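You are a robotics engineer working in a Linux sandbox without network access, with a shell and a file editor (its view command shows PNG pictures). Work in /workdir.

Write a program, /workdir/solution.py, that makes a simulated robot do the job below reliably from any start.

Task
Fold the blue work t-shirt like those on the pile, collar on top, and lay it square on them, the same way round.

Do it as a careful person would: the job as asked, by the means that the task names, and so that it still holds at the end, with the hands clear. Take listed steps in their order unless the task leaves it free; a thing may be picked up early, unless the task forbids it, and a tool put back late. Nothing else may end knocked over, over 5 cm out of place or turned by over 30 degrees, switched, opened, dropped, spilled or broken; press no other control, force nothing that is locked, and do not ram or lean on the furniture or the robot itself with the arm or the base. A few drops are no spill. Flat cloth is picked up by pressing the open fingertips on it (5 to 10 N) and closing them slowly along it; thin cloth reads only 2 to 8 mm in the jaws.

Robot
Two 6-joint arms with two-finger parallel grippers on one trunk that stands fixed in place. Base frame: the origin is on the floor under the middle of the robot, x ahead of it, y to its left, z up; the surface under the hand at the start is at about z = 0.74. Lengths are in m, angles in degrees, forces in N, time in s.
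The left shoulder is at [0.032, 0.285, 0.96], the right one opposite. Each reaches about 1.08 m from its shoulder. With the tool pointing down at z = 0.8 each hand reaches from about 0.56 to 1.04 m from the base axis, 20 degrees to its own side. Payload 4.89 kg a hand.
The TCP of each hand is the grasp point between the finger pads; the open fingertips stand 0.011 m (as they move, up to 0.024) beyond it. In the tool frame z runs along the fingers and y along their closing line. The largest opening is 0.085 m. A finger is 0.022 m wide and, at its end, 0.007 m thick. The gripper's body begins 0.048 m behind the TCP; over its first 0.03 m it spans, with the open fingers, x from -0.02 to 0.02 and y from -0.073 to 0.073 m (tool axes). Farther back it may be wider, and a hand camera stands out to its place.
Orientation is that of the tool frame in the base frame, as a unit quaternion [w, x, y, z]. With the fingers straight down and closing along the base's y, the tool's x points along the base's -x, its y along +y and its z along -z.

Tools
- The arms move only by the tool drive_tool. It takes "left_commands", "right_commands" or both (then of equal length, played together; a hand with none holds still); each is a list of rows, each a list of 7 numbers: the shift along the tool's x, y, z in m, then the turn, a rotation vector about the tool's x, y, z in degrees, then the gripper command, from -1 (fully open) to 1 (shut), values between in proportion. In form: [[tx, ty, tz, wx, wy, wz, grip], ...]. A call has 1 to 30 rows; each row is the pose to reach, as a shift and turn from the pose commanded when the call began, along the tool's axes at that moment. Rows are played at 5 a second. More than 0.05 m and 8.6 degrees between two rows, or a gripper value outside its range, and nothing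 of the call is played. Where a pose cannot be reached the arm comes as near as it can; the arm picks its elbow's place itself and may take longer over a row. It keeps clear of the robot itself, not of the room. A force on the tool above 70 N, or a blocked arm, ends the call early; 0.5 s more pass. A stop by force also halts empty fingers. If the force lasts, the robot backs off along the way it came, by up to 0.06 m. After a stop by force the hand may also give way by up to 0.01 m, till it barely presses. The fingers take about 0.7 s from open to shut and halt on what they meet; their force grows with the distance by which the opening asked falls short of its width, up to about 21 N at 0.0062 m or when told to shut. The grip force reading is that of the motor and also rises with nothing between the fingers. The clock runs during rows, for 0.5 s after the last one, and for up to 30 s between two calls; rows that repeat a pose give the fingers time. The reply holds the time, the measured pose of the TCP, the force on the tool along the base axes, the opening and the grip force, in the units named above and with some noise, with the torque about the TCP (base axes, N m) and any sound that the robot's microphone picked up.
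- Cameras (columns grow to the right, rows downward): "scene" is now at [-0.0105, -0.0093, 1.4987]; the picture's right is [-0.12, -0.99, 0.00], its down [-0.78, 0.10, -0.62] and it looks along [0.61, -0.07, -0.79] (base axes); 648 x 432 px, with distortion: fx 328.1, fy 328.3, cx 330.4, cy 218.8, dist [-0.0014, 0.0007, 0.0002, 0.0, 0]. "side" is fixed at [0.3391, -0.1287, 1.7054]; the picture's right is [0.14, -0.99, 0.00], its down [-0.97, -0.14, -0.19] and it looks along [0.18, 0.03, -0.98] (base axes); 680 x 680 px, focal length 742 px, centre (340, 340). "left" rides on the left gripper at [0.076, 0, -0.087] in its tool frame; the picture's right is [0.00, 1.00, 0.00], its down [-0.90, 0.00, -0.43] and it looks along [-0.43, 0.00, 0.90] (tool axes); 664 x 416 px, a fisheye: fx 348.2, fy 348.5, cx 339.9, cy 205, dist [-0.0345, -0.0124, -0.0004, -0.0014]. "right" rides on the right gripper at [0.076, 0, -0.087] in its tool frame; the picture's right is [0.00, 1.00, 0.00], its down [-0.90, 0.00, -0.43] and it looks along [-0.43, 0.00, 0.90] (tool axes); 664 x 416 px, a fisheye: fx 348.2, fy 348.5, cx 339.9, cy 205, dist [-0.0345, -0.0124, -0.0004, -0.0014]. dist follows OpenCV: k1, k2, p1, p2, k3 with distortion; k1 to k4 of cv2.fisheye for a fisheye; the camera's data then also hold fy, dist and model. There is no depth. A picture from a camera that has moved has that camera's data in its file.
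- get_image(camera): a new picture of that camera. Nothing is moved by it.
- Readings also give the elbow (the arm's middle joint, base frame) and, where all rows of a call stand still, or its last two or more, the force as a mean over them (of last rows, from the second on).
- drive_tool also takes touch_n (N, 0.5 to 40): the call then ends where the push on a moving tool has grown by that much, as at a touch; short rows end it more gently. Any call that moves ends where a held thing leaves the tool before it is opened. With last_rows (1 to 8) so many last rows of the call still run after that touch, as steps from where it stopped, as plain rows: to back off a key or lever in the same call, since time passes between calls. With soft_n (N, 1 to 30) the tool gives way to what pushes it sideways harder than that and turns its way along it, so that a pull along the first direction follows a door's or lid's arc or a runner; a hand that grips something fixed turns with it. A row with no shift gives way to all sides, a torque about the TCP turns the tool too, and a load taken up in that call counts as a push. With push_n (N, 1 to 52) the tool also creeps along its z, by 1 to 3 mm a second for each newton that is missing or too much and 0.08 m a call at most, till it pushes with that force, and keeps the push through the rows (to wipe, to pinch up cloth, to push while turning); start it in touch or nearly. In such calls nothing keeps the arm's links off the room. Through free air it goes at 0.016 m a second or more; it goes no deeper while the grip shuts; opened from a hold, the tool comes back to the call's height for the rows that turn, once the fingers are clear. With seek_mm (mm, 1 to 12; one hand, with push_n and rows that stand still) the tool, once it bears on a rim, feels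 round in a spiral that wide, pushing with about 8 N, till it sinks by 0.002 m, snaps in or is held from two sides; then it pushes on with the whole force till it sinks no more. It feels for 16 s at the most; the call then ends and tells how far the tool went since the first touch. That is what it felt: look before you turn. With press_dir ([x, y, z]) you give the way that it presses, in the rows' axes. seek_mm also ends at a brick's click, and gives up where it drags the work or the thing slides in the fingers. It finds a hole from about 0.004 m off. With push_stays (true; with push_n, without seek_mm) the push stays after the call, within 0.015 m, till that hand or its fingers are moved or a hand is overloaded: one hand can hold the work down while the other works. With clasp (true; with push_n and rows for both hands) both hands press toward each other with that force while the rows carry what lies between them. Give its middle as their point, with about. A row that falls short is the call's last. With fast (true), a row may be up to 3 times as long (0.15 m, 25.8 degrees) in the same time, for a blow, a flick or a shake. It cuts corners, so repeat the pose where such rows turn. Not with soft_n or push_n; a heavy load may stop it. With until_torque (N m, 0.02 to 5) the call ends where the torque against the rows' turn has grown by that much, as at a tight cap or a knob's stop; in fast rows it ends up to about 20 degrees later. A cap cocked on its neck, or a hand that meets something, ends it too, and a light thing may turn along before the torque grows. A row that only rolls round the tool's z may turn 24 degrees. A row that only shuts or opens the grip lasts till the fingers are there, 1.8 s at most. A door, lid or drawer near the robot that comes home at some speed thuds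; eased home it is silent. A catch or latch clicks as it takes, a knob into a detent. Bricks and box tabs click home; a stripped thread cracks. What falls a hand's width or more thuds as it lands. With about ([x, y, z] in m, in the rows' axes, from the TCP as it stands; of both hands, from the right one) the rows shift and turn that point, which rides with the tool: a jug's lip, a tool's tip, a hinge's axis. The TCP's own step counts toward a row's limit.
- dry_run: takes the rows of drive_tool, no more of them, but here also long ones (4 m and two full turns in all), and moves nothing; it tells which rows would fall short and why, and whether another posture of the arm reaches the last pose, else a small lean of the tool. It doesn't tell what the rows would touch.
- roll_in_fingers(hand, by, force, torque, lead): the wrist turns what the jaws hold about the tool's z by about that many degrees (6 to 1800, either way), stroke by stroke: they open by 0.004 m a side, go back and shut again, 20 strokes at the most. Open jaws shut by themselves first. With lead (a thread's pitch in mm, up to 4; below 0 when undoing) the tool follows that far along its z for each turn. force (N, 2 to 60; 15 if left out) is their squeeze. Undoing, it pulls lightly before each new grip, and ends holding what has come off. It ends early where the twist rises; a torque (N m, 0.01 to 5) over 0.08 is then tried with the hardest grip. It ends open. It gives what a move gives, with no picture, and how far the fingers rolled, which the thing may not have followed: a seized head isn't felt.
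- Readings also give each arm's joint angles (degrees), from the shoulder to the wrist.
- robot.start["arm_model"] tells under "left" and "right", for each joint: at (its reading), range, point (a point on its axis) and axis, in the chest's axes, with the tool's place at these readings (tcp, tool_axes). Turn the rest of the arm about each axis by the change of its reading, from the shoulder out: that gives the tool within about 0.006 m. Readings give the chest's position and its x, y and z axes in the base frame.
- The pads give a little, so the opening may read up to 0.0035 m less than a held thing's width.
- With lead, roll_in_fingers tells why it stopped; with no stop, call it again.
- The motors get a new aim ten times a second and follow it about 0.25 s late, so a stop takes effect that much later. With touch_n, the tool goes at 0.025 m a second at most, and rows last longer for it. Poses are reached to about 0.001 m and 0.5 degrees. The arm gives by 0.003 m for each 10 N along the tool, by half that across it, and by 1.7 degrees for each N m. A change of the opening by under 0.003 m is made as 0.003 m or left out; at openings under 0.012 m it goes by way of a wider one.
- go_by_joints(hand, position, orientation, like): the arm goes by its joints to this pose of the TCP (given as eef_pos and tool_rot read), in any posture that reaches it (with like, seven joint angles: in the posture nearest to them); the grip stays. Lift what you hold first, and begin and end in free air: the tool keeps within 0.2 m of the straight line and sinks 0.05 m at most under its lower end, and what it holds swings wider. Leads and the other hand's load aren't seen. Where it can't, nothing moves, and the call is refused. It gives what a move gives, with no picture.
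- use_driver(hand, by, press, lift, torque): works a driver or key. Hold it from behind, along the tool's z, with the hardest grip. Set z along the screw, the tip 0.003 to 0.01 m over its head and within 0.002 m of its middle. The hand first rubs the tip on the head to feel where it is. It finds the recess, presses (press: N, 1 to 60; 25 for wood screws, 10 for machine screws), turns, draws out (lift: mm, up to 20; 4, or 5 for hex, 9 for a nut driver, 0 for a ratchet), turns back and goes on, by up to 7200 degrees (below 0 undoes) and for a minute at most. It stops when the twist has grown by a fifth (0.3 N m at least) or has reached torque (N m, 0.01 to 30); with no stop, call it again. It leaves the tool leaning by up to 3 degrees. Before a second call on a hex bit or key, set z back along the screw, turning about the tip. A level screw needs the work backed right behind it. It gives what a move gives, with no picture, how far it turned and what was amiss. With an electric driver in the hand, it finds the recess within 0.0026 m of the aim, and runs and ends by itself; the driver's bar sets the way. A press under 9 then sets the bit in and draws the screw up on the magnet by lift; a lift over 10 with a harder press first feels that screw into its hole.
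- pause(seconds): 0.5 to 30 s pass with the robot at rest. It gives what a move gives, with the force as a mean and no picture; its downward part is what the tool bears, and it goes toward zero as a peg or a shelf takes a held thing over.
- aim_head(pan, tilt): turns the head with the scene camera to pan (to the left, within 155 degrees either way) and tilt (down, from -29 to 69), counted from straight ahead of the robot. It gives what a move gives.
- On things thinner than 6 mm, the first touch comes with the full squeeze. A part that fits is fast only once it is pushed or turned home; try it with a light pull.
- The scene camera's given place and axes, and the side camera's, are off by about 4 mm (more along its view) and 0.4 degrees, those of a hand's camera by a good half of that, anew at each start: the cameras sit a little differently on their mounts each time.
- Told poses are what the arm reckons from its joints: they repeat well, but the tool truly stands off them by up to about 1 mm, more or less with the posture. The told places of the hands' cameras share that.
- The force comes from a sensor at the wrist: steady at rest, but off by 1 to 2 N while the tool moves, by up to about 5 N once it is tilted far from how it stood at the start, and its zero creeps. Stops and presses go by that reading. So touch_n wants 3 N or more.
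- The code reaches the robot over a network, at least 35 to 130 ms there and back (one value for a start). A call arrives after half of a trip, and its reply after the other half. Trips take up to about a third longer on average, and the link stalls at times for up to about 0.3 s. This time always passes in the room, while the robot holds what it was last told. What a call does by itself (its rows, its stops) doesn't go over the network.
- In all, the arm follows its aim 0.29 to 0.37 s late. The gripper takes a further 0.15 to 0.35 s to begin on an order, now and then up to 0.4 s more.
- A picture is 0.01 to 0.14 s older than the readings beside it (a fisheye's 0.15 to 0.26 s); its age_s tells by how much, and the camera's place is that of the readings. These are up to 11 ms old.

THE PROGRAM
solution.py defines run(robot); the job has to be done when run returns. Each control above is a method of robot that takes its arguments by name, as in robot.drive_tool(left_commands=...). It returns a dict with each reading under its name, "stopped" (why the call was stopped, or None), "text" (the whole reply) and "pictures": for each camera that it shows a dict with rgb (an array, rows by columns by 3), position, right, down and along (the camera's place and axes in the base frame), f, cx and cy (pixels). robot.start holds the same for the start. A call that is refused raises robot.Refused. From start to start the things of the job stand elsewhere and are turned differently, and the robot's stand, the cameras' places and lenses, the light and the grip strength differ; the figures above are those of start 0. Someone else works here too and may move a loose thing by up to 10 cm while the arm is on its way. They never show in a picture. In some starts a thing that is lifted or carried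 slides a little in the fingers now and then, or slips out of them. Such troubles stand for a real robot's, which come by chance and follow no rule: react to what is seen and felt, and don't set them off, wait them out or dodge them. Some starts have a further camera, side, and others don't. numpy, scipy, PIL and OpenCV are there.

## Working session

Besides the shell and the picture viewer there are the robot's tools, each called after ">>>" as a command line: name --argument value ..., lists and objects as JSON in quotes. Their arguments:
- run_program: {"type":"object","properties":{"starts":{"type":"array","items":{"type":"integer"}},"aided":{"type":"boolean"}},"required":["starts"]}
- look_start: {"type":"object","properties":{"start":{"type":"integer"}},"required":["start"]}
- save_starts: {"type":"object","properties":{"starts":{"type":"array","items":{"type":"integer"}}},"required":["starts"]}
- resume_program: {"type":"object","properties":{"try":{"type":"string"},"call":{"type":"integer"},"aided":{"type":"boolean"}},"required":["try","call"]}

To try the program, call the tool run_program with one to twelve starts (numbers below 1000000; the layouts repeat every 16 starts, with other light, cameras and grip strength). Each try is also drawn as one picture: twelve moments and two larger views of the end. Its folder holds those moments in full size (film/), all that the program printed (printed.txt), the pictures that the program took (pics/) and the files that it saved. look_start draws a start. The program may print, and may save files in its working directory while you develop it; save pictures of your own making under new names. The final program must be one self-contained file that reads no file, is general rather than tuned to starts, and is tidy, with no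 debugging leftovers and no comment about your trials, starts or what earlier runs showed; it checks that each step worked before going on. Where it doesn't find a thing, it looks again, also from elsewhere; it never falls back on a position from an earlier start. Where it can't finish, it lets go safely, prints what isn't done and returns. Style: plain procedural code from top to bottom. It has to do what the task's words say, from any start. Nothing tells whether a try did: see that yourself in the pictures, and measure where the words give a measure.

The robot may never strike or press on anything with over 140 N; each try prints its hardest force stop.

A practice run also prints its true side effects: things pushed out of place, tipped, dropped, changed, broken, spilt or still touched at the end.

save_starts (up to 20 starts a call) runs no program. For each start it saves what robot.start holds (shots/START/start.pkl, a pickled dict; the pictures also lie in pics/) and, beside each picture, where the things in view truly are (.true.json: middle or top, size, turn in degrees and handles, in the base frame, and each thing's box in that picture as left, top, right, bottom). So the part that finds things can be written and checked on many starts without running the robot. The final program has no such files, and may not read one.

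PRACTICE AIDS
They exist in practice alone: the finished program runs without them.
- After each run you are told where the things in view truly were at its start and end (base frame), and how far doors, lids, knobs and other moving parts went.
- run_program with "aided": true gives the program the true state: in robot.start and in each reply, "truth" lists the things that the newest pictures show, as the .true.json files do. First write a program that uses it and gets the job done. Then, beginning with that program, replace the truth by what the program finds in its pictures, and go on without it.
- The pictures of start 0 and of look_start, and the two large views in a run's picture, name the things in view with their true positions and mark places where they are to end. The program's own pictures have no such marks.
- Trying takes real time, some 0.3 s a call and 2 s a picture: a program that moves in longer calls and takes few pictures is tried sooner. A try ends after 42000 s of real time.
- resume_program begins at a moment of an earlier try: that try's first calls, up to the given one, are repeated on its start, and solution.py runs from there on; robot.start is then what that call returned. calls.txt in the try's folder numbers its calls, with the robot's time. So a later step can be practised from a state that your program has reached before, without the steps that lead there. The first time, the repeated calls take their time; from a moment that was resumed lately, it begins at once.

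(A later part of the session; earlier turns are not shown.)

View /workdir/v/m0.png

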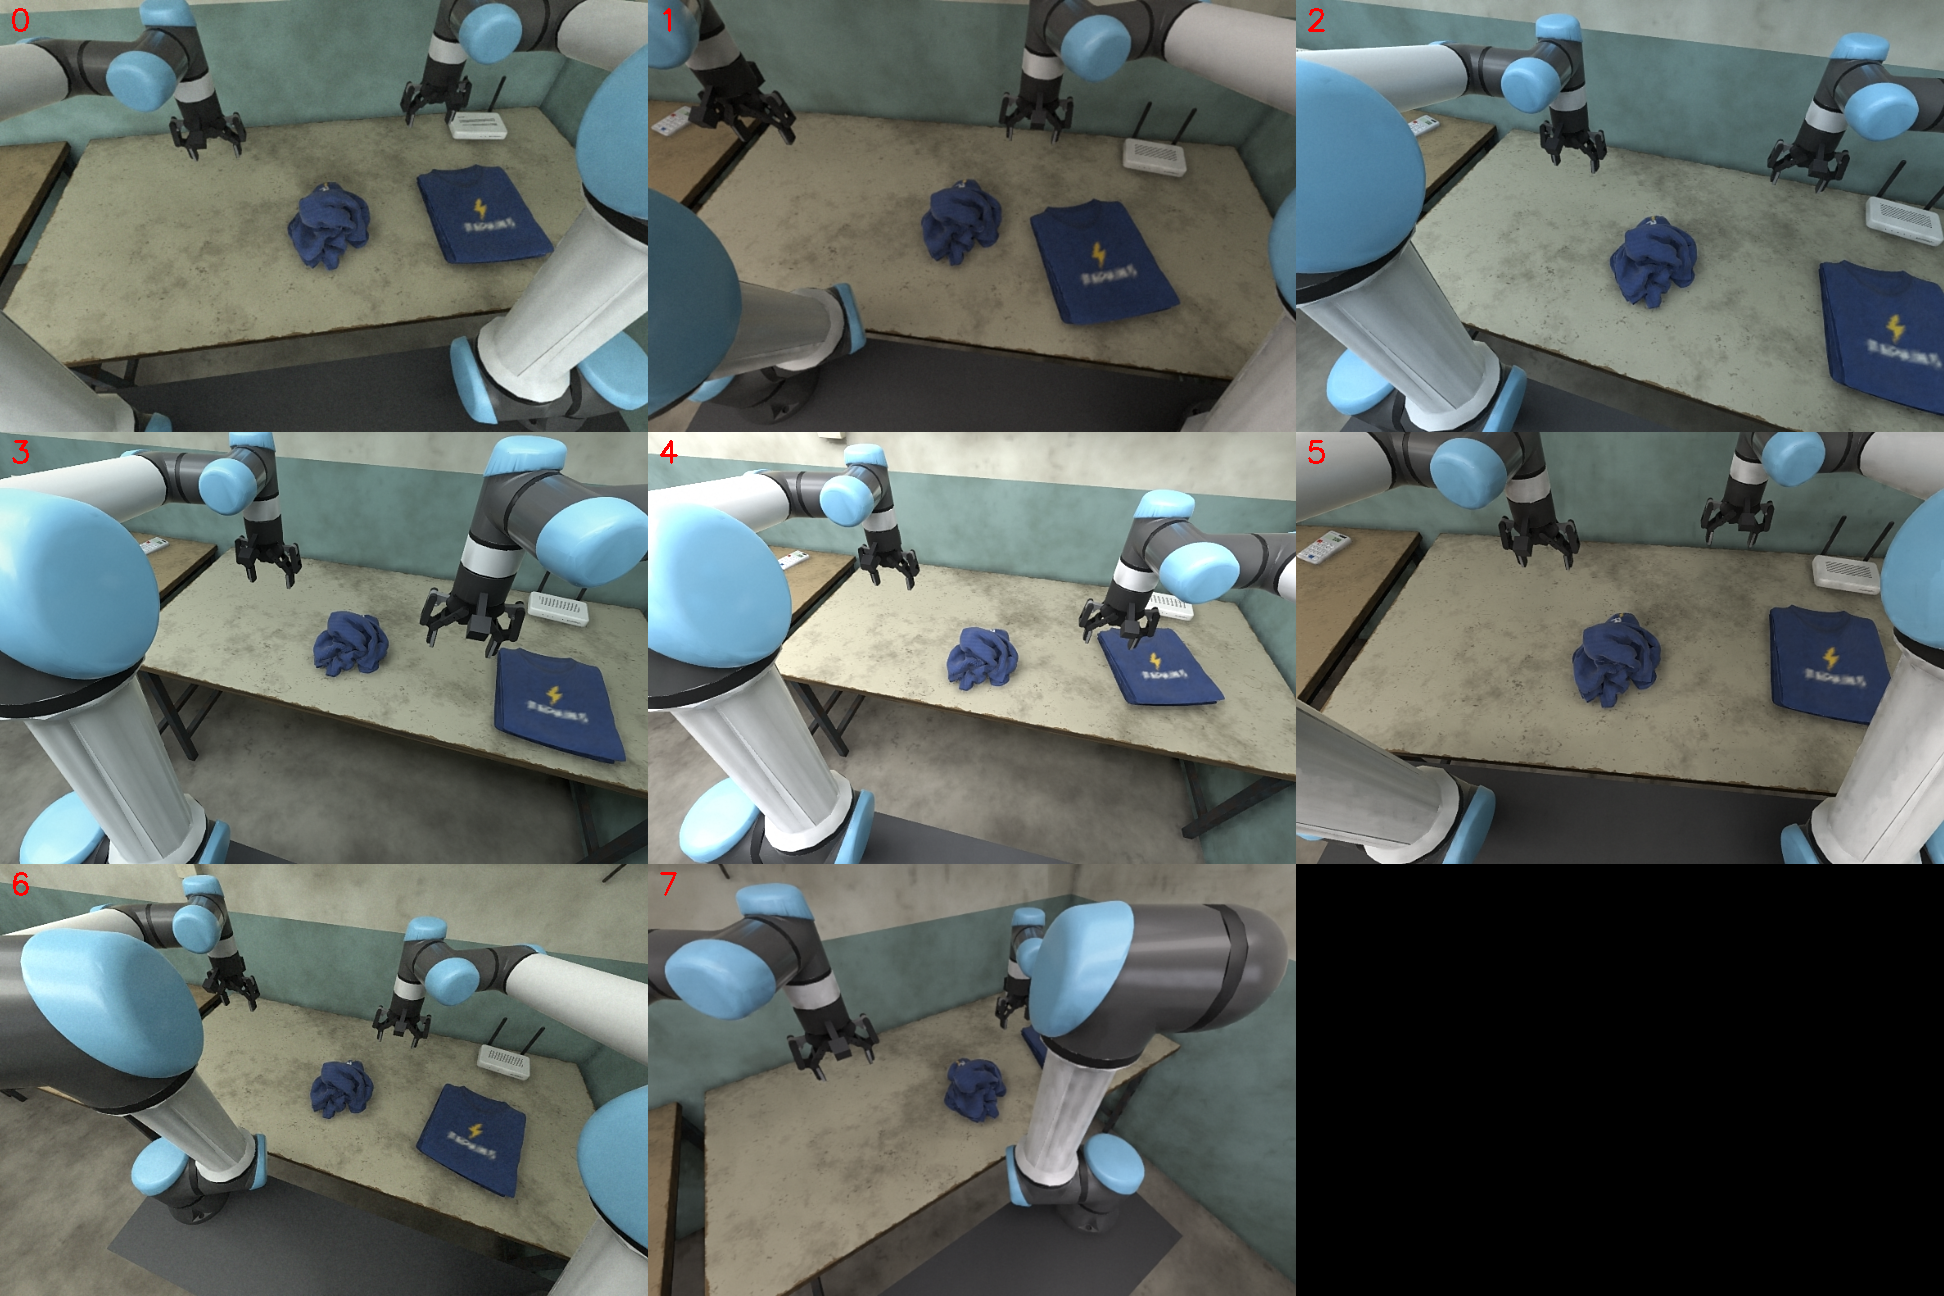

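View /workdir/v/m1.png

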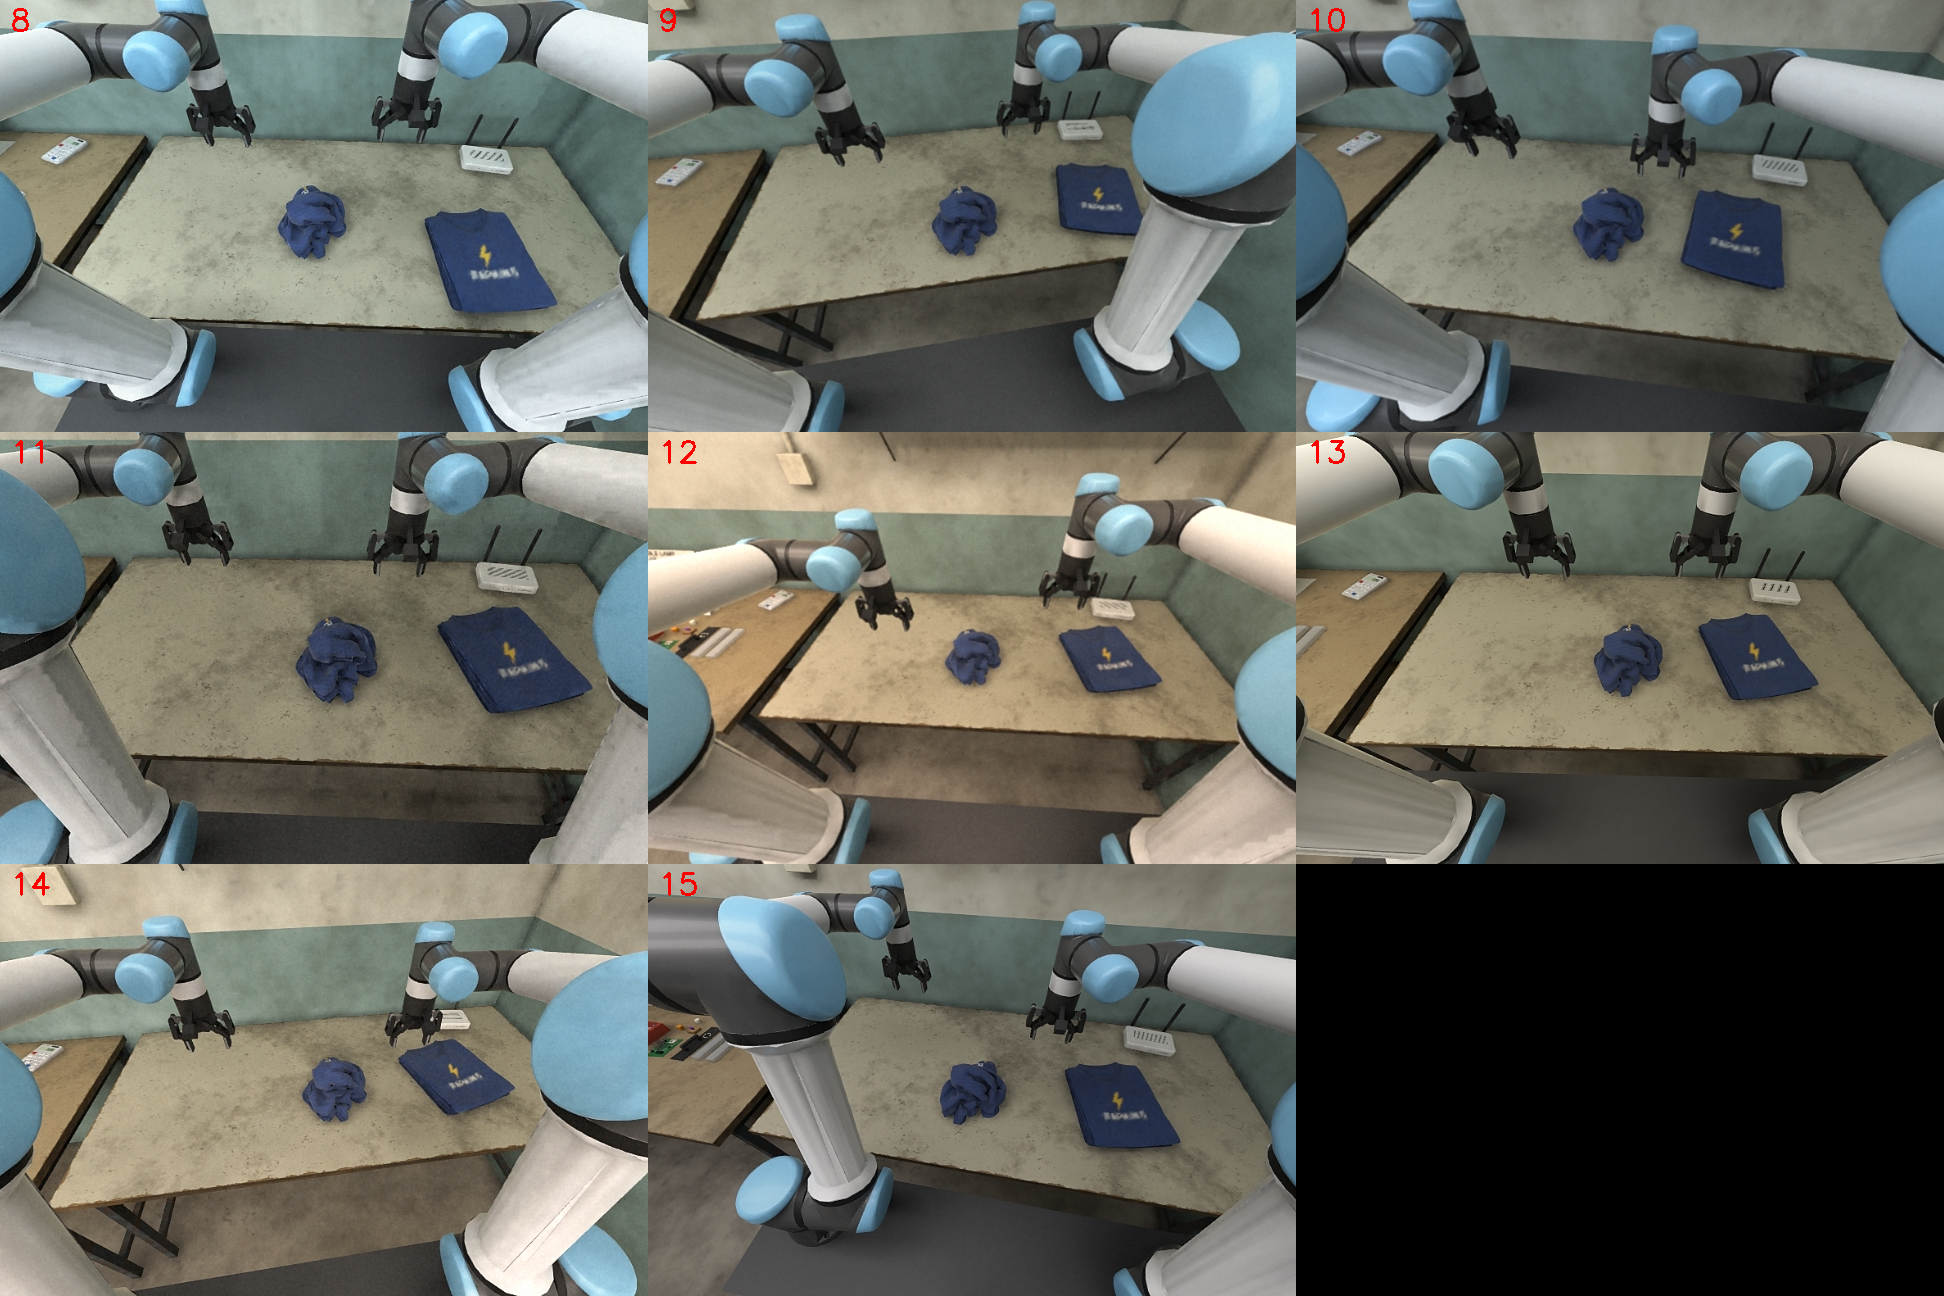

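```bash
cd /workdir; python3 -c "
import pickle,cv2,numpy as np
ims=[]
for i in range(16):
    s=pickle.load(open(f'shots/{i}/start.pkl','rb'))
    p=s['pictures']['side']
    print(i,p['position'],p['along'],p['f'],p['rgb'].shape, s['head pan, tilt'])
    im=cv2.resize(p['rgb'],(480,480))[:,:,::-1].copy()
    cv2.putText(im,str(i),(10,30),0,1,(0,0,255),2)
    ims.append(im)
cv2.imwrite(f'v/m0.png',np.vstack([np.hstack(ims[4*r:4*r+4]) for r in range(4)]))
"; python3 -c "
import numpy, scipy, cv2, PIL
print(numpy.__version__, scipy.__version__, cv2.__version__, PIL.__version__)
import pkgutil
print([m.name for m in pkgutil.iter_modules() if 'site-packages' in str(getattr(m.module_finder,'path',''))])"; lscpu | head -20
```

```text
0 [ 0.3391 -0.1287  1.7054] [ 0.1839  0.0261 -0.9826] 742.3 (680, 680, 3) [-7.0, 51.8]
1 [0.1786 0.1318 1.6878] [ 0.2918  0.0802 -0.9531] 659.0 (680, 680, 3) [7.4, 53.0]
2 [0.3429 0.1878 1.7034] [ 0.2626 -0.1171 -0.9578] 897.0 (680, 680, 3) [17.1, 46.2]
3 [0.6778 0.0778 1.7195] [-0.0686  0.0173 -0.9975] 912.4 (680, 680, 3) [17.2, 43.0]
4 [0.868  0.1839 1.6756] [-0.3341 -0.0636 -0.9404] 709.9 (680, 680, 3) [12.9, 45.0]
5 [ 0.2123 -0.0559  1.667 ] [ 0.2867  0.0438 -0.957 ] 834.4 (680, 680, 3) [5.4, 54.3]
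6 [0.2683 0.0583 1.6433] [ 0.3143  0.2262 -0.922 ] 873.7 (680, 680, 3) [19.0, 50.0]
7 [ 0.2534 -0.2402  1.6698] [ 0.3462 -0.0538 -0.9366] 738.7 (680, 680, 3) [-33.4, 46.0]
8 [0.2087 0.0687 1.6875] [ 0.271  -0.0081 -0.9625] 845.1 (680, 680, 3) [2.0, 53.2]
9 [ 0.4326 -0.0758  1.6762] [ 0.1639  0.0254 -0.9861] 909.1 (680, 680, 3) [-9.0, 51.6]
10 [0.1312 0.1232 1.9334] [ 0.3423  0.0576 -0.9378] 934.1 (680, 680, 3) [6.9, 48.4]
11 [0.3803 0.007  1.684 ] [ 0.2177  0.0767 -0.973 ] 876.6 (680, 680, 3) [2.5, 49.5]
12 [0.3898 0.0665 1.6721] [ 0.228  -0.1615 -0.9602] 934.1 (680, 680, 3) [3.4, 45.4]
13 [ 0.3251 -0.1128  1.6598] [ 0.2551  0.1591 -0.9537] 934.1 (680, 680, 3) [1.0, 51.5]
14 [0.5136 0.0294 1.6923] [ 0.0984 -0.2428 -0.9651] 934.1 (680, 680, 3) [-8.4, 44.9]
15 [0.3337 0.0484 1.7102] [ 0.2534  0.0522 -0.9659] 723.0 (680, 680, 3) [10.0, 51.7]
2.3.5 1.16.1 4.12.0 12.3.0
['OpenGL', 'PIL', 'absl', 'etils', 'fsspec', 'glfw', 'importlib_resources', 'mujoco', 'numpy', 'scipy', 'typing_extensions', 'zipp']bash: lscpu: command not found
```

View /workdir/v/m0.png

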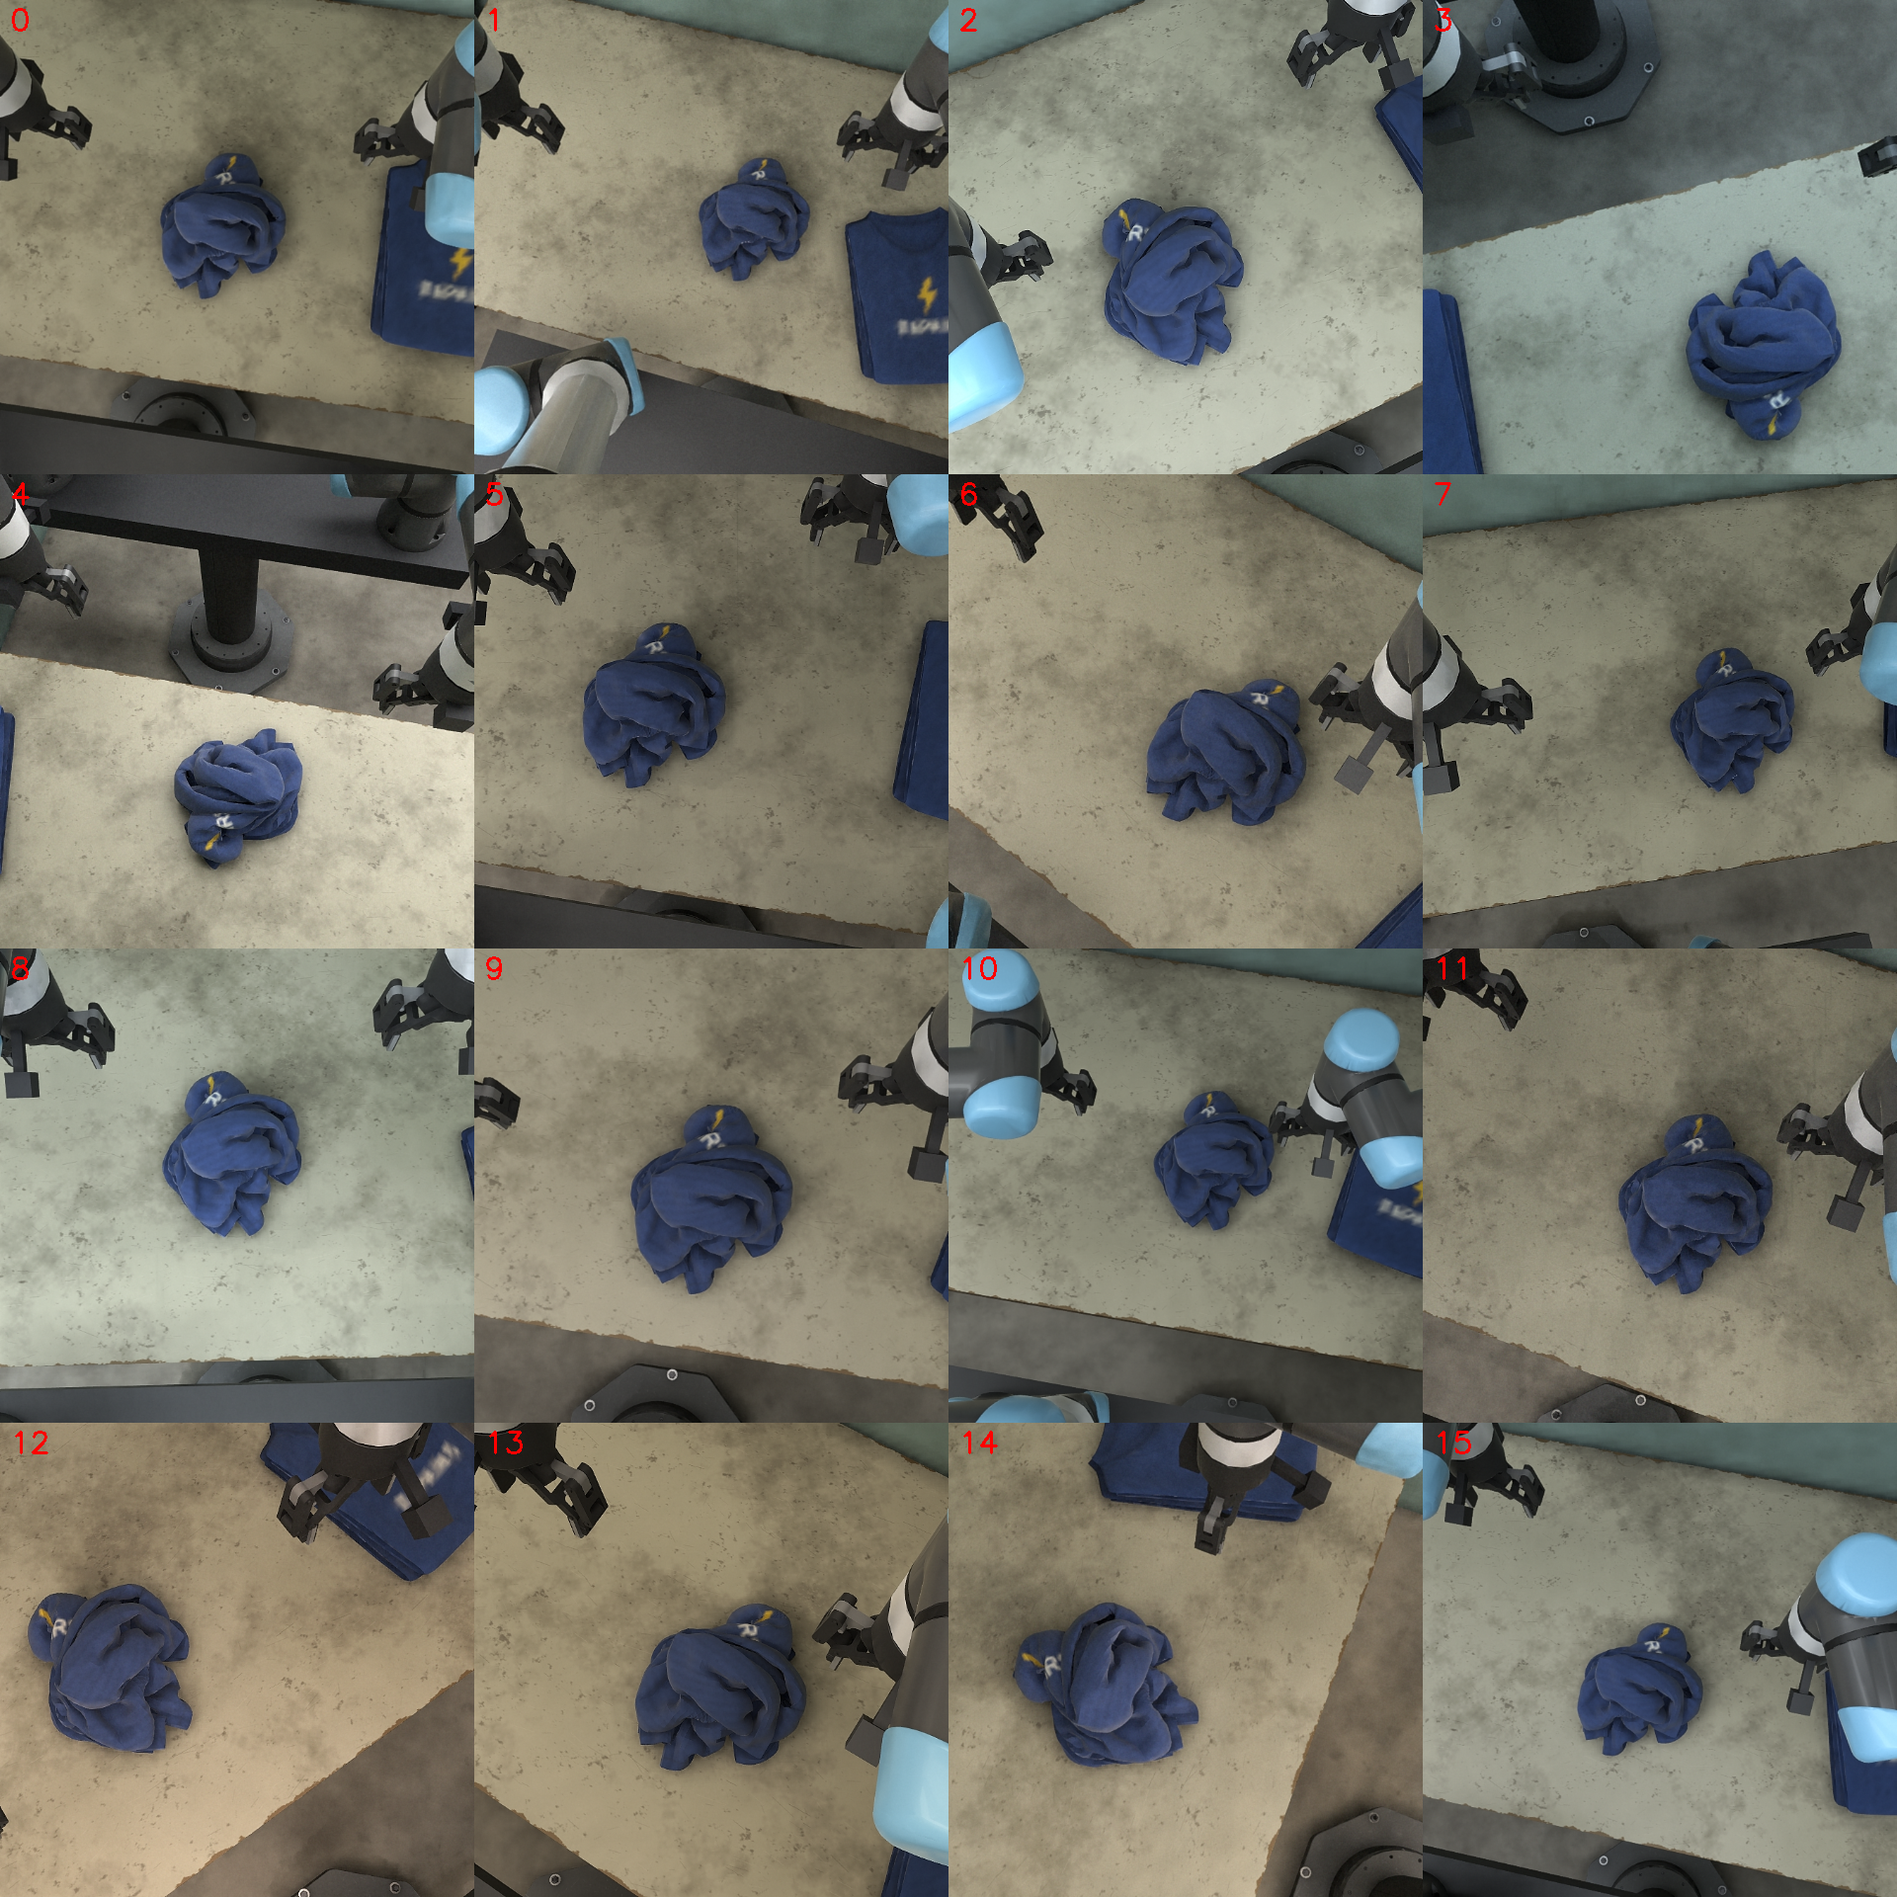

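```bash
cd /workdir; cat > cam.py <<'EOF'
import numpy as np, cv2, json, pickle
def project(p, P):
    P=np.asarray(P,float)
    d=P-np.asarray(p['position'])
    x=d@np.asarray(p['right']); y=d@np.asarray(p['down']); z=d@np.asarray(p['along'])
    fy=p.get('fy',p['f']); k=p.get('dist')
    if p.get('model')=='fisheye':
        r=np.hypot(x,y)+1e-12; th=np.arctan2(r,z)
        td=th*(1+k[0]*th**2+k[1]*th**4+k[2]*th**6+k[3]*th**8)
        u=x/r*td; v=y/r*td; ok=th<1.15
    else:
        ok=z>0.02; z=np.maximum(z,0.02)
        u=x/z; v=y/z
        if k is not None:
            r2=u*u+v*v; ok=ok&(r2<4)
            s=1+k[0]*r2+k[1]*r2**2+k[4]*r2**3
            u,v=u*s+2*k[2]*u*v+k[3]*(r2+2*u*u), v*s+k[2]*(r2+2*v*v)+2*k[3]*u*v
    return u*p['f']+p['cx'], v*fy+p['cy'], ok
def ortho(p, z=0.74, x0=0.1,x1=1.3,y0=-1.2,y1=1.1,res=0.002):
    xs=np.arange(x1,x0,-res); ys=np.arange(y1,y0,-res)
    X,Y=np.meshgrid(xs,ys,indexing='ij')
    u,v,ok=project(p,np.stack([X,Y,X*0+z],-1))
    u[~ok]=-10
    im=cv2.remap(p['rgb'],u.astype('f4'),v.astype('f4'),cv2.INTER_LINEAR)
    return im
def grid(im,x1=1.3,y1=1.1,res=0.002,step=0.1):
    im=im.copy()
    for x in np.arange(0,1.5,step):
        r=int(round((x1-x)/res))
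        if 0<=r<im.shape[0]:
            im[r,::4]=(255,255,0); cv2.putText(im,f'{x:.1f}',(0,r),0,0.4,(255,0,0),1)
    for y in np.arange(-1.5,1.5,step):
        c=int(round((y1-y)/res))
        if 0<=c<im.shape[1]:
            im[::4,c]=(255,255,0); cv2.putText(im,f'{y:.1f}',(c,10),0,0.4,(255,0,0),1)
    return im
def load(path):
    p=json.load(open(path[:-4]+'.json')); p['rgb']=cv2.imread(path)[:,:,::-1].copy()
    for k in ('position','right','down','along'): p[k]=np.array(p[k])
    return p
EOF
python3 -c "
from cam import *
ims=[]
for i in [8,12,7,3]:
    s=pickle.load(open(f'shots/{i}/start.pkl','rb'))
    ims.append(grid(ortho(s['pictures']['scene'],res=0.0025),res=0.0025))
cv2.imwrite('v/m0.png',np.vstack([np.hstack(ims[:2]),np.hstack(ims[2:])])[:,:,::-1])
"; python3 -c "import mujoco; print(mujoco.__version__)"
```

```text
3.10.0
```

View /workdir/v/m0.png

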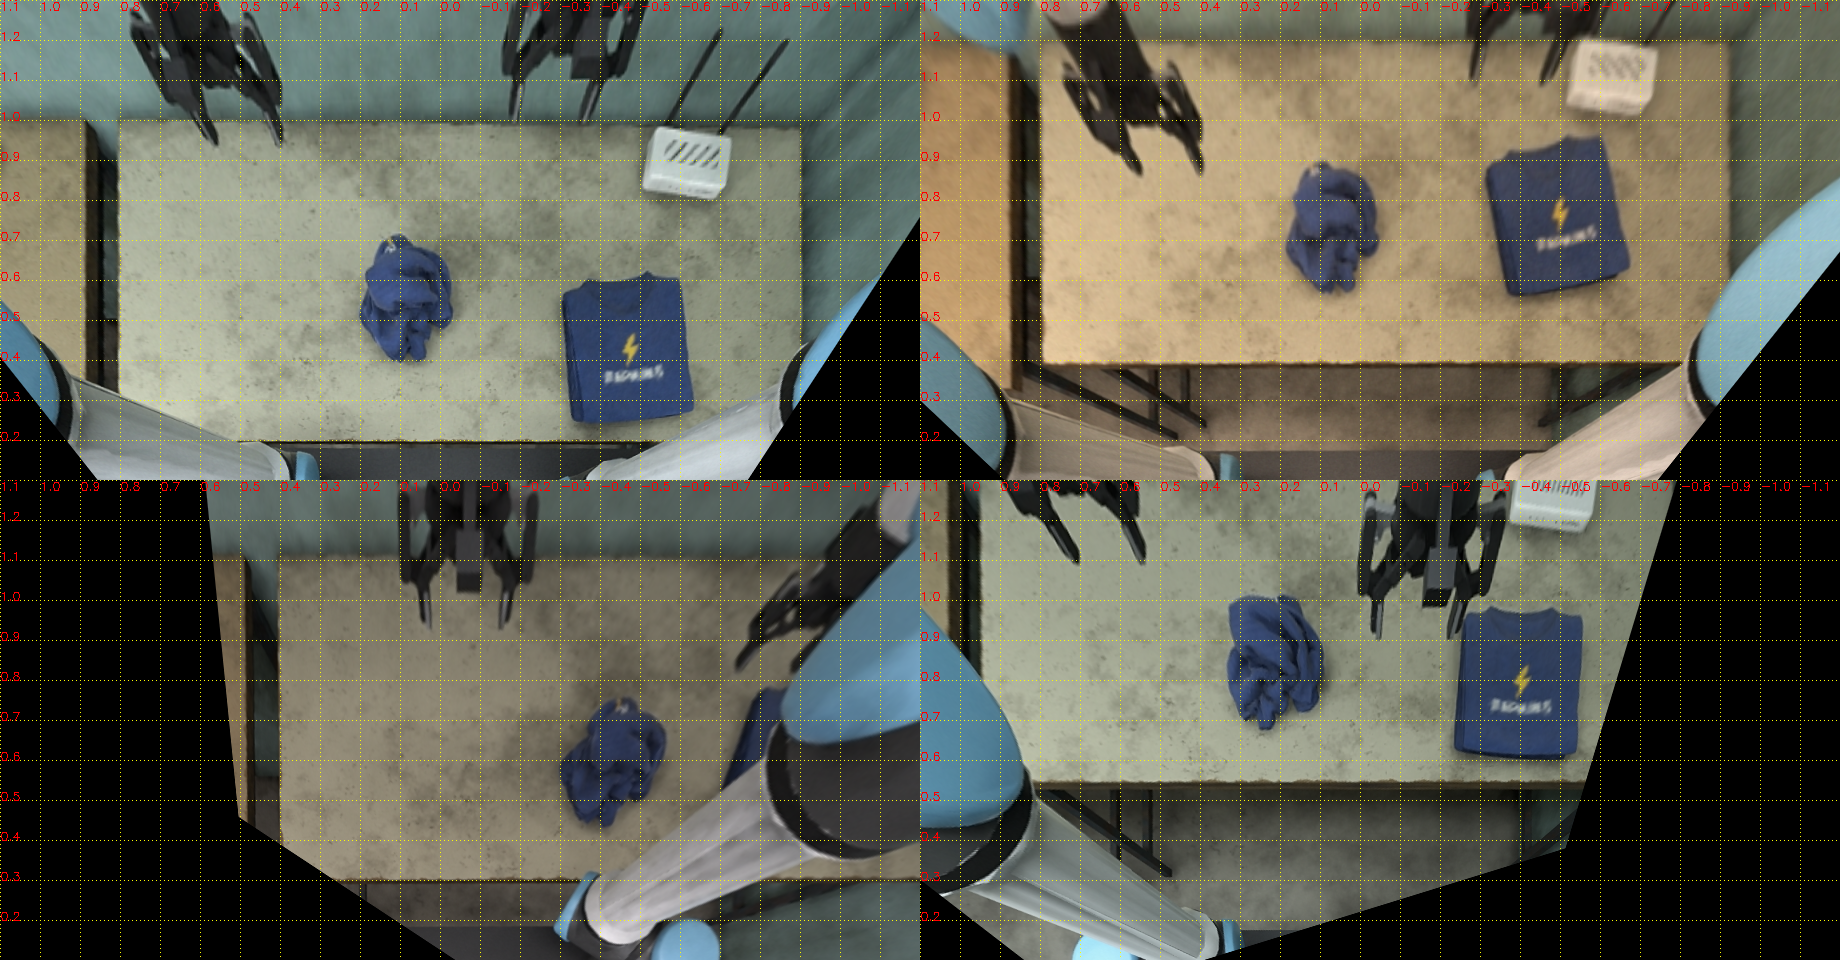

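```bash
cd /workdir; mkdir -p dev; cat > dev/lib.py <<'EOF'
import time
import numpy as np
import cv2
from scipy.spatial.transform import Rotation as Rot

HANDS = ("left", "right")
S = {"robot": None, "last": None, "grip": {"left": -1.0, "right": -1.0}}
DOWN = np.array([[-1.0, 0, 0], [0, 1, 0], [0, 0, -1]])


def unit(v):
    v = np.asarray(v, float)
    return v / (np.linalg.norm(v) + 1e-12)


def rot(axis, deg):
    return Rot.from_rotvec(unit(axis) * np.radians(deg)).as_matrix()


def down(yaw=0.0):
    return rot([0, 0, 1], yaw) @ DOWN


def frame(z, y):
    z = unit(z)
    y = unit(np.asarray(y, float) - z * (z @ y))
    return np.column_stack([np.cross(y, z), y, z])


def pose(hand):
    r = S["last"]
    w, x, y, z = r[hand + "_tool_rot"]
    return np.array(r[hand + "_eef_pos"], float), Rot.from_quat([x, y, z, w]).as_matrix()


def keep(r):
    if "left_eef_pos" in r:
        S["last"] = r
    return r


def play(paths, **kw):
    """paths: hand -> list of (p, R, grip), equal lengths."""
    n = len(next(iter(paths.values())))
    r = None
    for a in range(0, n, 30):
        args = dict(kw)
        for hand, path in paths.items():
            p0, R0 = pose(hand)
            rows = []
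            for p, R, g in path[a:a + 30]:
                rows.append([float(v) for v in (*(R0.T @ (np.asarray(p) - p0)), *np.degrees(Rot.from_matrix(R0.T @ R).as_rotvec()), g)])
            args[hand + "_commands"] = rows
            S["grip"][hand] = rows[-1][6]
        t = time.time()
        r = keep(S["robot"].drive_tool(**args))
        log(r, len(rows), time.time() - t)
        if r["stopped"]:
            break
    return r


def log(r, n, dt):
    print(f"t={r['time_s']:.1f} n={n} real={dt:.1f} stop={r['stopped']}", *[f"| {h[0]} {np.round(r[h+'_eef_pos'],3)} F{r[h+'_wrist_force']} w={r[h+'_grip_width']}" for h in HANDS], flush=True)


def line(goals, step=0.045, turn=8.0, hold=0):
    """goals: hand -> (p, R or None, grip or None); returns paths."""
    n = 1
    full = {}
    for hand, g in goals.items():
        p0, R0 = pose(hand)
        p = p0 if g[0] is None else np.asarray(g[0], float)
        R = R0 if len(g) < 2 or g[1] is None else g[1]
        grip = S["grip"][hand] if len(g) < 3 or g[2] is None else g[2]
        w = Rot.from_matrix(R0.T @ R).as_rotvec()
        n = max(n, int(np.ceil(np.linalg.norm(p - p0) / step)), int(np.ceil(np.degrees(np.linalg.norm(w)) / turn)))
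        full[hand] = (p0, R0, p, w, grip)
    out = {}
    for hand, (p0, R0, p, w, grip) in full.items():
        out[hand] = [(p0 + (p - p0) * s, R0 @ Rot.from_rotvec(w * s).as_matrix(), grip) for s in list(np.arange(1, n + 1) / n) + [1.0] * hold]
    return out


def move(step=0.045, turn=8.0, hold=0, kw=None, **goals):
    return play(line(goals, step, turn, hold), **(kw or {}))


def squeeze(hands, to=1.0, n=8, **kw):
    paths = {}
    for h in hands:
        p, R = pose(h)
        paths[h] = [(p, R, float(g)) for g in np.linspace(S["grip"][h], to, n + 1)[1:]]
    return play(paths, **kw)


def shot(cam):
    t = time.time()
    r = S["robot"].get_image(camera=cam)
    keep(r)
    print("shot", cam, f"real={time.time()-t:.1f}", [ {k: v for k, v in x.items() if k != 'box'} for x in truth(r) if x['name'] == 'blue work t-shirt'], flush=True)
    return r["pictures"][cam]


def truth(r):
    t = r.get("truth", [])
    if isinstance(t, dict):
        t = t.get("things", [])
    return t


def begin(robot):
    S["robot"] = robot
    S["last"] = robot.start
    for h in HANDS:
        S["grip"][h] = -1.0 if robot.start[h + "_grip_width"] > 0.08 else 1.0 if robot.start[h + "_grip_width"] < 0.02 else 1 - 2 * robot.start[h + "_grip_width"] / 0.085

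EOF
cat > dev/e1.py <<'EOF'
def run(robot):
    begin(robot)
    print(robot.start.get("truth"))
    r = move(left=([0.70, 0.0, 0.98], down(0)), right=([0.5, -0.5, 1.1], down(0)))
    print(r["text"], list(r.keys()), list(r["pictures"].keys()))
    shot("left")
    move(left=([0.76, -0.05, 0.90], rot([0,1,0],30)@down(0)))
    shot("left")
    shot("scene")
EOF
cat dev/lib.py dev/e1.py > solution.py
```

```text
(no output)
```

>>> run_program --starts '[0]' --aided true

```text
start 0: the program ran to its end; ended at 4 s after 5 calls; force stops 0; side effects: none; picture: runs/002_start0/film.png
truly, at the start (base frame, m): blue work t-shirt middle [0.54, -0.075, 0.781], its own corners (two of the hem, then the upper outer ends) [[0.399, -0.052, 0.742], [0.538, -0.056, 0.741], [0.467, -0.164, 0.743], [0.46, -0.007, 0.741]], the middle of its top edge [0.68, -0.062, 0.749], 13% lying open; folded blue work t-shirt middle [0.542, -0.512, 0.769], turned -89.0 degrees; folded blue work t-shirt middle [0.559, -0.508, 0.749], turned -92.0 degrees
truly, at the end (base frame, m): blue work t-shirt middle [0.54, -0.075, 0.781], its own corners (two of the hem, then the upper outer ends) [[0.399, -0.052, 0.742], [0.538, -0.056, 0.741], [0.467, -0.164, 0.743], [0.46, -0.007, 0.741]], the middle of its top edge [0.68, -0.062, 0.749], 13% lying open; folded blue work t-shirt middle [0.542, -0.512, 0.769], turned -89.0 degrees; folded blue work t-shirt middle [0.559, -0.508, 0.749], turned -92.0 degrees
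]
left_ft_torque: [-0.05, 0.09, 0.01]
left_grip_width: 0.0852
left_finger_force: 0.0
left_joint angles: [23.2, 39.1, 0.0, 60.9, 99.9, 90.0, 23.3]
left_elbow: [0.304, 0.308, 1.2901]
right_eef_pos: [0.4995, -0.5002, 1.0998]
right_tool_rot: [0.0, 0.0, 1.0, 0.001]
right_wrist_force: [0.2, 0.2, -0.2]
right_ft_torque: [-0.02, 0.04, 0.0]
right_grip_width: 0.0852
right_finger_force: 0.1
right_joint angles: [-27.8, -8.6, 0.0, 104.3, 95.6, 89.9, -27.9]
right_elbow: [0.0069, -0.3839, 1.38]
left joints allow a turn about the tool's z of: [190.0, -150.0]
right joints allow a turn about the tool's z of: [200.0, -140.0]
chest position: [0.0, -0.0, 0.96]
chest axes: [[1.0, -0.0002, 0.0], [0.0002, 1.0, -0.0001], [0.0, 0.0001, 1.0]]
head pan, tilt: [-7.0, 51.8] ['stopped', 'text', 'time_s', 'left_eef_pos', 'left_tool_rot', 'left_wrist_force', 'left_ft_torque', 'left_grip_width', 'left_finger_force', 'left_joint angles', 'left_elbow', 'right_eef_pos', 'right_tool_rot', 'right_wrist_force', 'right_ft_torque', 'right_grip_width', 'right_finger_force', 'right_joint angles', 'right_elbow', "left joints allow a turn about the tool's z of", "right joints allow a turn about the tool's z of", 'chest position', 'chest axes', 'head pan, tilt', 'truth', 'pictures'] []
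shot left real=0.7 [{'name': 'blue work t-shirt', 'centre': [0.54, -0.075, 0.781], 'corners': [[0.396, -0.055, 0.752], [0.544, -0.189, 0.769], [0.68, -0.055, 0.742], [0.54, 0.045, 0.751]], 'top_z': 0.881, 'own_corners': [[0.399, -0.052, 0.742], [0.538, -0.056, 0.741], [0.467, -0.164, 0.743], [0.46, -0.007, 0.741]], 'lies_open': 0.13, 'neck': [0.68, -0.062, 0.749]}]
t=3.8 n=4 real=0.8 stop=None | l [ 0.741 -0.034  0.925] F[0.5, -1.1, 0.0] w=0.0852 | r [ 0.499 -0.5    1.1  ] F[0.0, 0.0, 0.0] w=0.0852
shot left real=0.6 [{'name': 'blue work t-shirt', 'centre': [0.54, -0.075, 0.781], 'corners': [[0.396, -0.055, 0.752], [0.544, -0.189, 0.769], [0.68, -0.055, 0.742], [0.54, 0.045, 0.751]], 'top_z': 0.881, 'own_corners': [[0.399, -0.052, 0.742], [0.538, -0.056, 0.741], [0.467, -0.164, 0.743], [0.46, -0.007, 0.741]], 'lies_open': 0.13, 'neck': [0.68, -0.062, 0.749]}]
shot scene real=0.4 [{'name': 'blue work t-shirt', 'centre': [0.54, -0.075, 0.781], 'corners': [[0.396, -0.055, 0.752], [0.544, -0.189, 0.769], [0.68, -0.055, 0.742], [0.54, 0.045, 0.751]], 'top_z': 0.881, 'own_corners': [[0.399, -0.052, 0.742], [0.538, -0.056, 0.741], [0.467, -0.164, 0.743], [0.46, -0.007, 0.741]], 'lies_open': 0.13, 'neck': [0.68, -0.062, 0.749]}]
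```

```bash
cd /workdir; ls -R | grep -v shots | head -40; ls
```

```text
.:
cam.py
dev
pics
runs
solution.py
start0
v

./dev:
e1.py
lib.py

./pics:

./runs:
002_start0

./runs/002_start0:
calls.txt
film
film.png
pics
printed.txt
solution.py

./runs/002_start0/film:
00_0s.png
01_0s.png
02_0s.png
03_4s.png
04_4s.png
05_4s.png
06_4s.png
07_4s.png
08_4s.png
09_4s.png
10_4s.png
11_4s.png

cam.py
dev
pics
runs
shots
solution.py
start0
v
```

```bash
cd /workdir; cat runs/002_start0/printed.txt | cut -c1-400; cat runs/002_start0/calls.txt | cut -c1-300; ls runs/002_start0/pics; cat > mont.py <<'EOF'
import sys,glob,cv2,numpy as np,os
def mont(files,out,cols=3,w=640):
    ims=[]
    for f in files:
        im=cv2.imread(f); s=w/im.shape[1]; im=cv2.resize(im,None,fx=s,fy=s,interpolation=cv2.INTER_AREA if s<1 else cv2.INTER_CUBIC)
        cv2.putText(im,os.path.basename(f)[:-4],(5,18),0,0.6,(0,0,255),2); ims.append(im)
    rows=[]
    for a in range(0,len(ims),cols):
        r=ims[a:a+cols]; h=max(i.shape[0] for i in r)
        row=np.zeros((h,w*cols,3),'u1')
        for k,i in enumerate(r): row[:i.shape[0],k*w:k*w+i.shape[1]]=i[:,:w]
        rows.append(row)
    cv2.imwrite(out,np.vstack(rows))
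if __name__=='__main__':
    cols=int(sys.argv[1]); w=int(sys.argv[2]); mont(sys.argv[3:],'v/m0.png',cols,w)
EOF
python3 mont.py 2 800 runs/002_start0/pics/00[1-9]*.png
```

```text
[{'name': 'blue work t-shirt', 'centre': [0.54, -0.075, 0.781], 'corners': [[0.396, -0.055, 0.752], [0.544, -0.189, 0.769], [0.68, -0.055, 0.742], [0.54, 0.045, 0.751]], 'top_z': 0.881, 'own_corners': [[0.399, -0.052, 0.742], [0.538, -0.056, 0.741], [0.467, -0.164, 0.743], [0.46, -0.007, 0.741]], 'lies_open': 0.13, 'neck': [0.68, -0.062, 0.749]}, {'name': 'folded blue work t-shirt', 'centre': [0.5
t=1.9 n=5 real=0.9 stop=None | l [ 0.7   -0.001  0.98 ] F[0.5, 0.2, 0.2] w=0.0852 | r [ 0.5 -0.5  1.1] F[0.2, 0.2, -0.2] w=0.0852
time_s: 1.9
left_eef_pos: [0.6999, -0.0006, 0.9797]
left_tool_rot: [-0.001, 0.0, 1.0, 0.0]
left_wrist_force: [0.5, 0.2, 0.2]
left_ft_torque: [-0.05, 0.09, 0.01]
left_grip_width: 0.0852
left_finger_force: 0.0
left_joint angles: [23.2, 39.1, 0.0, 60.9, 99.9, 90.0, 23.3]
left_elbow: [0.304, 0.308, 1.2901]
right_eef_pos: [0.4995, -0.5002, 1.0998]
right_tool_rot: [0.0, 0.0, 1.0, 0.001]
right_wrist_force: [0.2, 0.2, -0.2]
right_ft_torque: [-0.02, 0.04, 0.0]
right_grip_width: 0.0852
right_finger_force: 0.1
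right_joint angles: [-27.8, -8.6, 0.0, 104.3, 95.6, 89.9, -27.9]
right_elbow: [0.0069, -0.3839, 1.38]
left joints allow a turn about the tool's z of: [190.0, -150.0]
right joints allow a turn about the tool's z of: [200.0, -140.0]
chest position: [0.0, -0.0, 0.96]
chest axes: [[1.0, -0.0002, 0.0], [0.0002, 1.0, -0.0001], [0.0, 0.0001, 1.0]]
head pan, tilt: [-7.0, 51.8] ['stopped', 'text', 'time_s', 'left_eef_pos', 'left_tool_rot', 'left_wrist_force', 'left_ft_torque', 'left_grip_width', 'left_finger_force', 'left_joint angles', 'left_elbow', 'right_eef_pos', 'right_tool_rot', 'right_wrist_force', 'right_ft_torque', 'right_grip_width', 'right_finger_force', 'right_joint angles', 'right_elbow', "left joints allow a turn about the tool'
shot left real=0.7 [{'name': 'blue work t-shirt', 'centre': [0.54, -0.075, 0.781], 'corners': [[0.396, -0.055, 0.752], [0.544, -0.189, 0.769], [0.68, -0.055, 0.742], [0.54, 0.045, 0.751]], 'top_z': 0.881, 'own_corners': [[0.399, -0.052, 0.742], [0.538, -0.056, 0.741], [0.467, -0.164, 0.743], [0.46, -0.007, 0.741]], 'lies_open': 0.13, 'neck': [0.68, -0.062, 0.749]}]
t=3.8 n=4 real=0.8 stop=None | l [ 0.741 -0.034  0.925] F[0.5, -1.1, 0.0] w=0.0852 | r [ 0.499 -0.5    1.1  ] F[0.0, 0.0, 0.0] w=0.0852
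shot left real=0.6 [{'name': 'blue work t-shirt', 'centre': [0.54, -0.075, 0.781], 'corners': [[0.396, -0.055, 0.752], [0.544, -0.189, 0.769], [0.68, -0.055, 0.742], [0.54, 0.045, 0.751]], 'top_z': 0.881, 'own_corners': [[0.399, -0.052, 0.742], [0.538, -0.056, 0.741], [0.467, -0.164, 0.743], [0.46, -0.007, 0.741]], 'lies_open': 0.13, 'neck': [0.68, -0.062, 0.749]}]
shot scene real=0.4 [{'name': 'blue work t-shirt', 'centre': [0.54, -0.075, 0.781], 'corners': [[0.396, -0.055, 0.752], [0.544, -0.189, 0.769], [0.68, -0.055, 0.742], [0.54, 0.045, 0.751]], 'top_z': 0.881, 'own_corners': [[0.399, -0.052, 0.742], [0.538, -0.056, 0.741], [0.467, -0.164, 0.743], [0.46, -0.007, 0.741]], 'lies_open': 0.13, 'neck': [0.68, -0.062, 0.749]}]
1 1.9 s drive_tool
2 2.1 s get_image
3 3.8 s drive_tool
4 3.9 s get_image
5 4.0 s get_image
000_left.json
000_left.png
000_right.json
000_right.png
000_scene.json
000_scene.png
000_side.json
000_side.png
002_left.json
002_left.png
004_left.json
004_left.png
005_scene.json
005_scene.png
```

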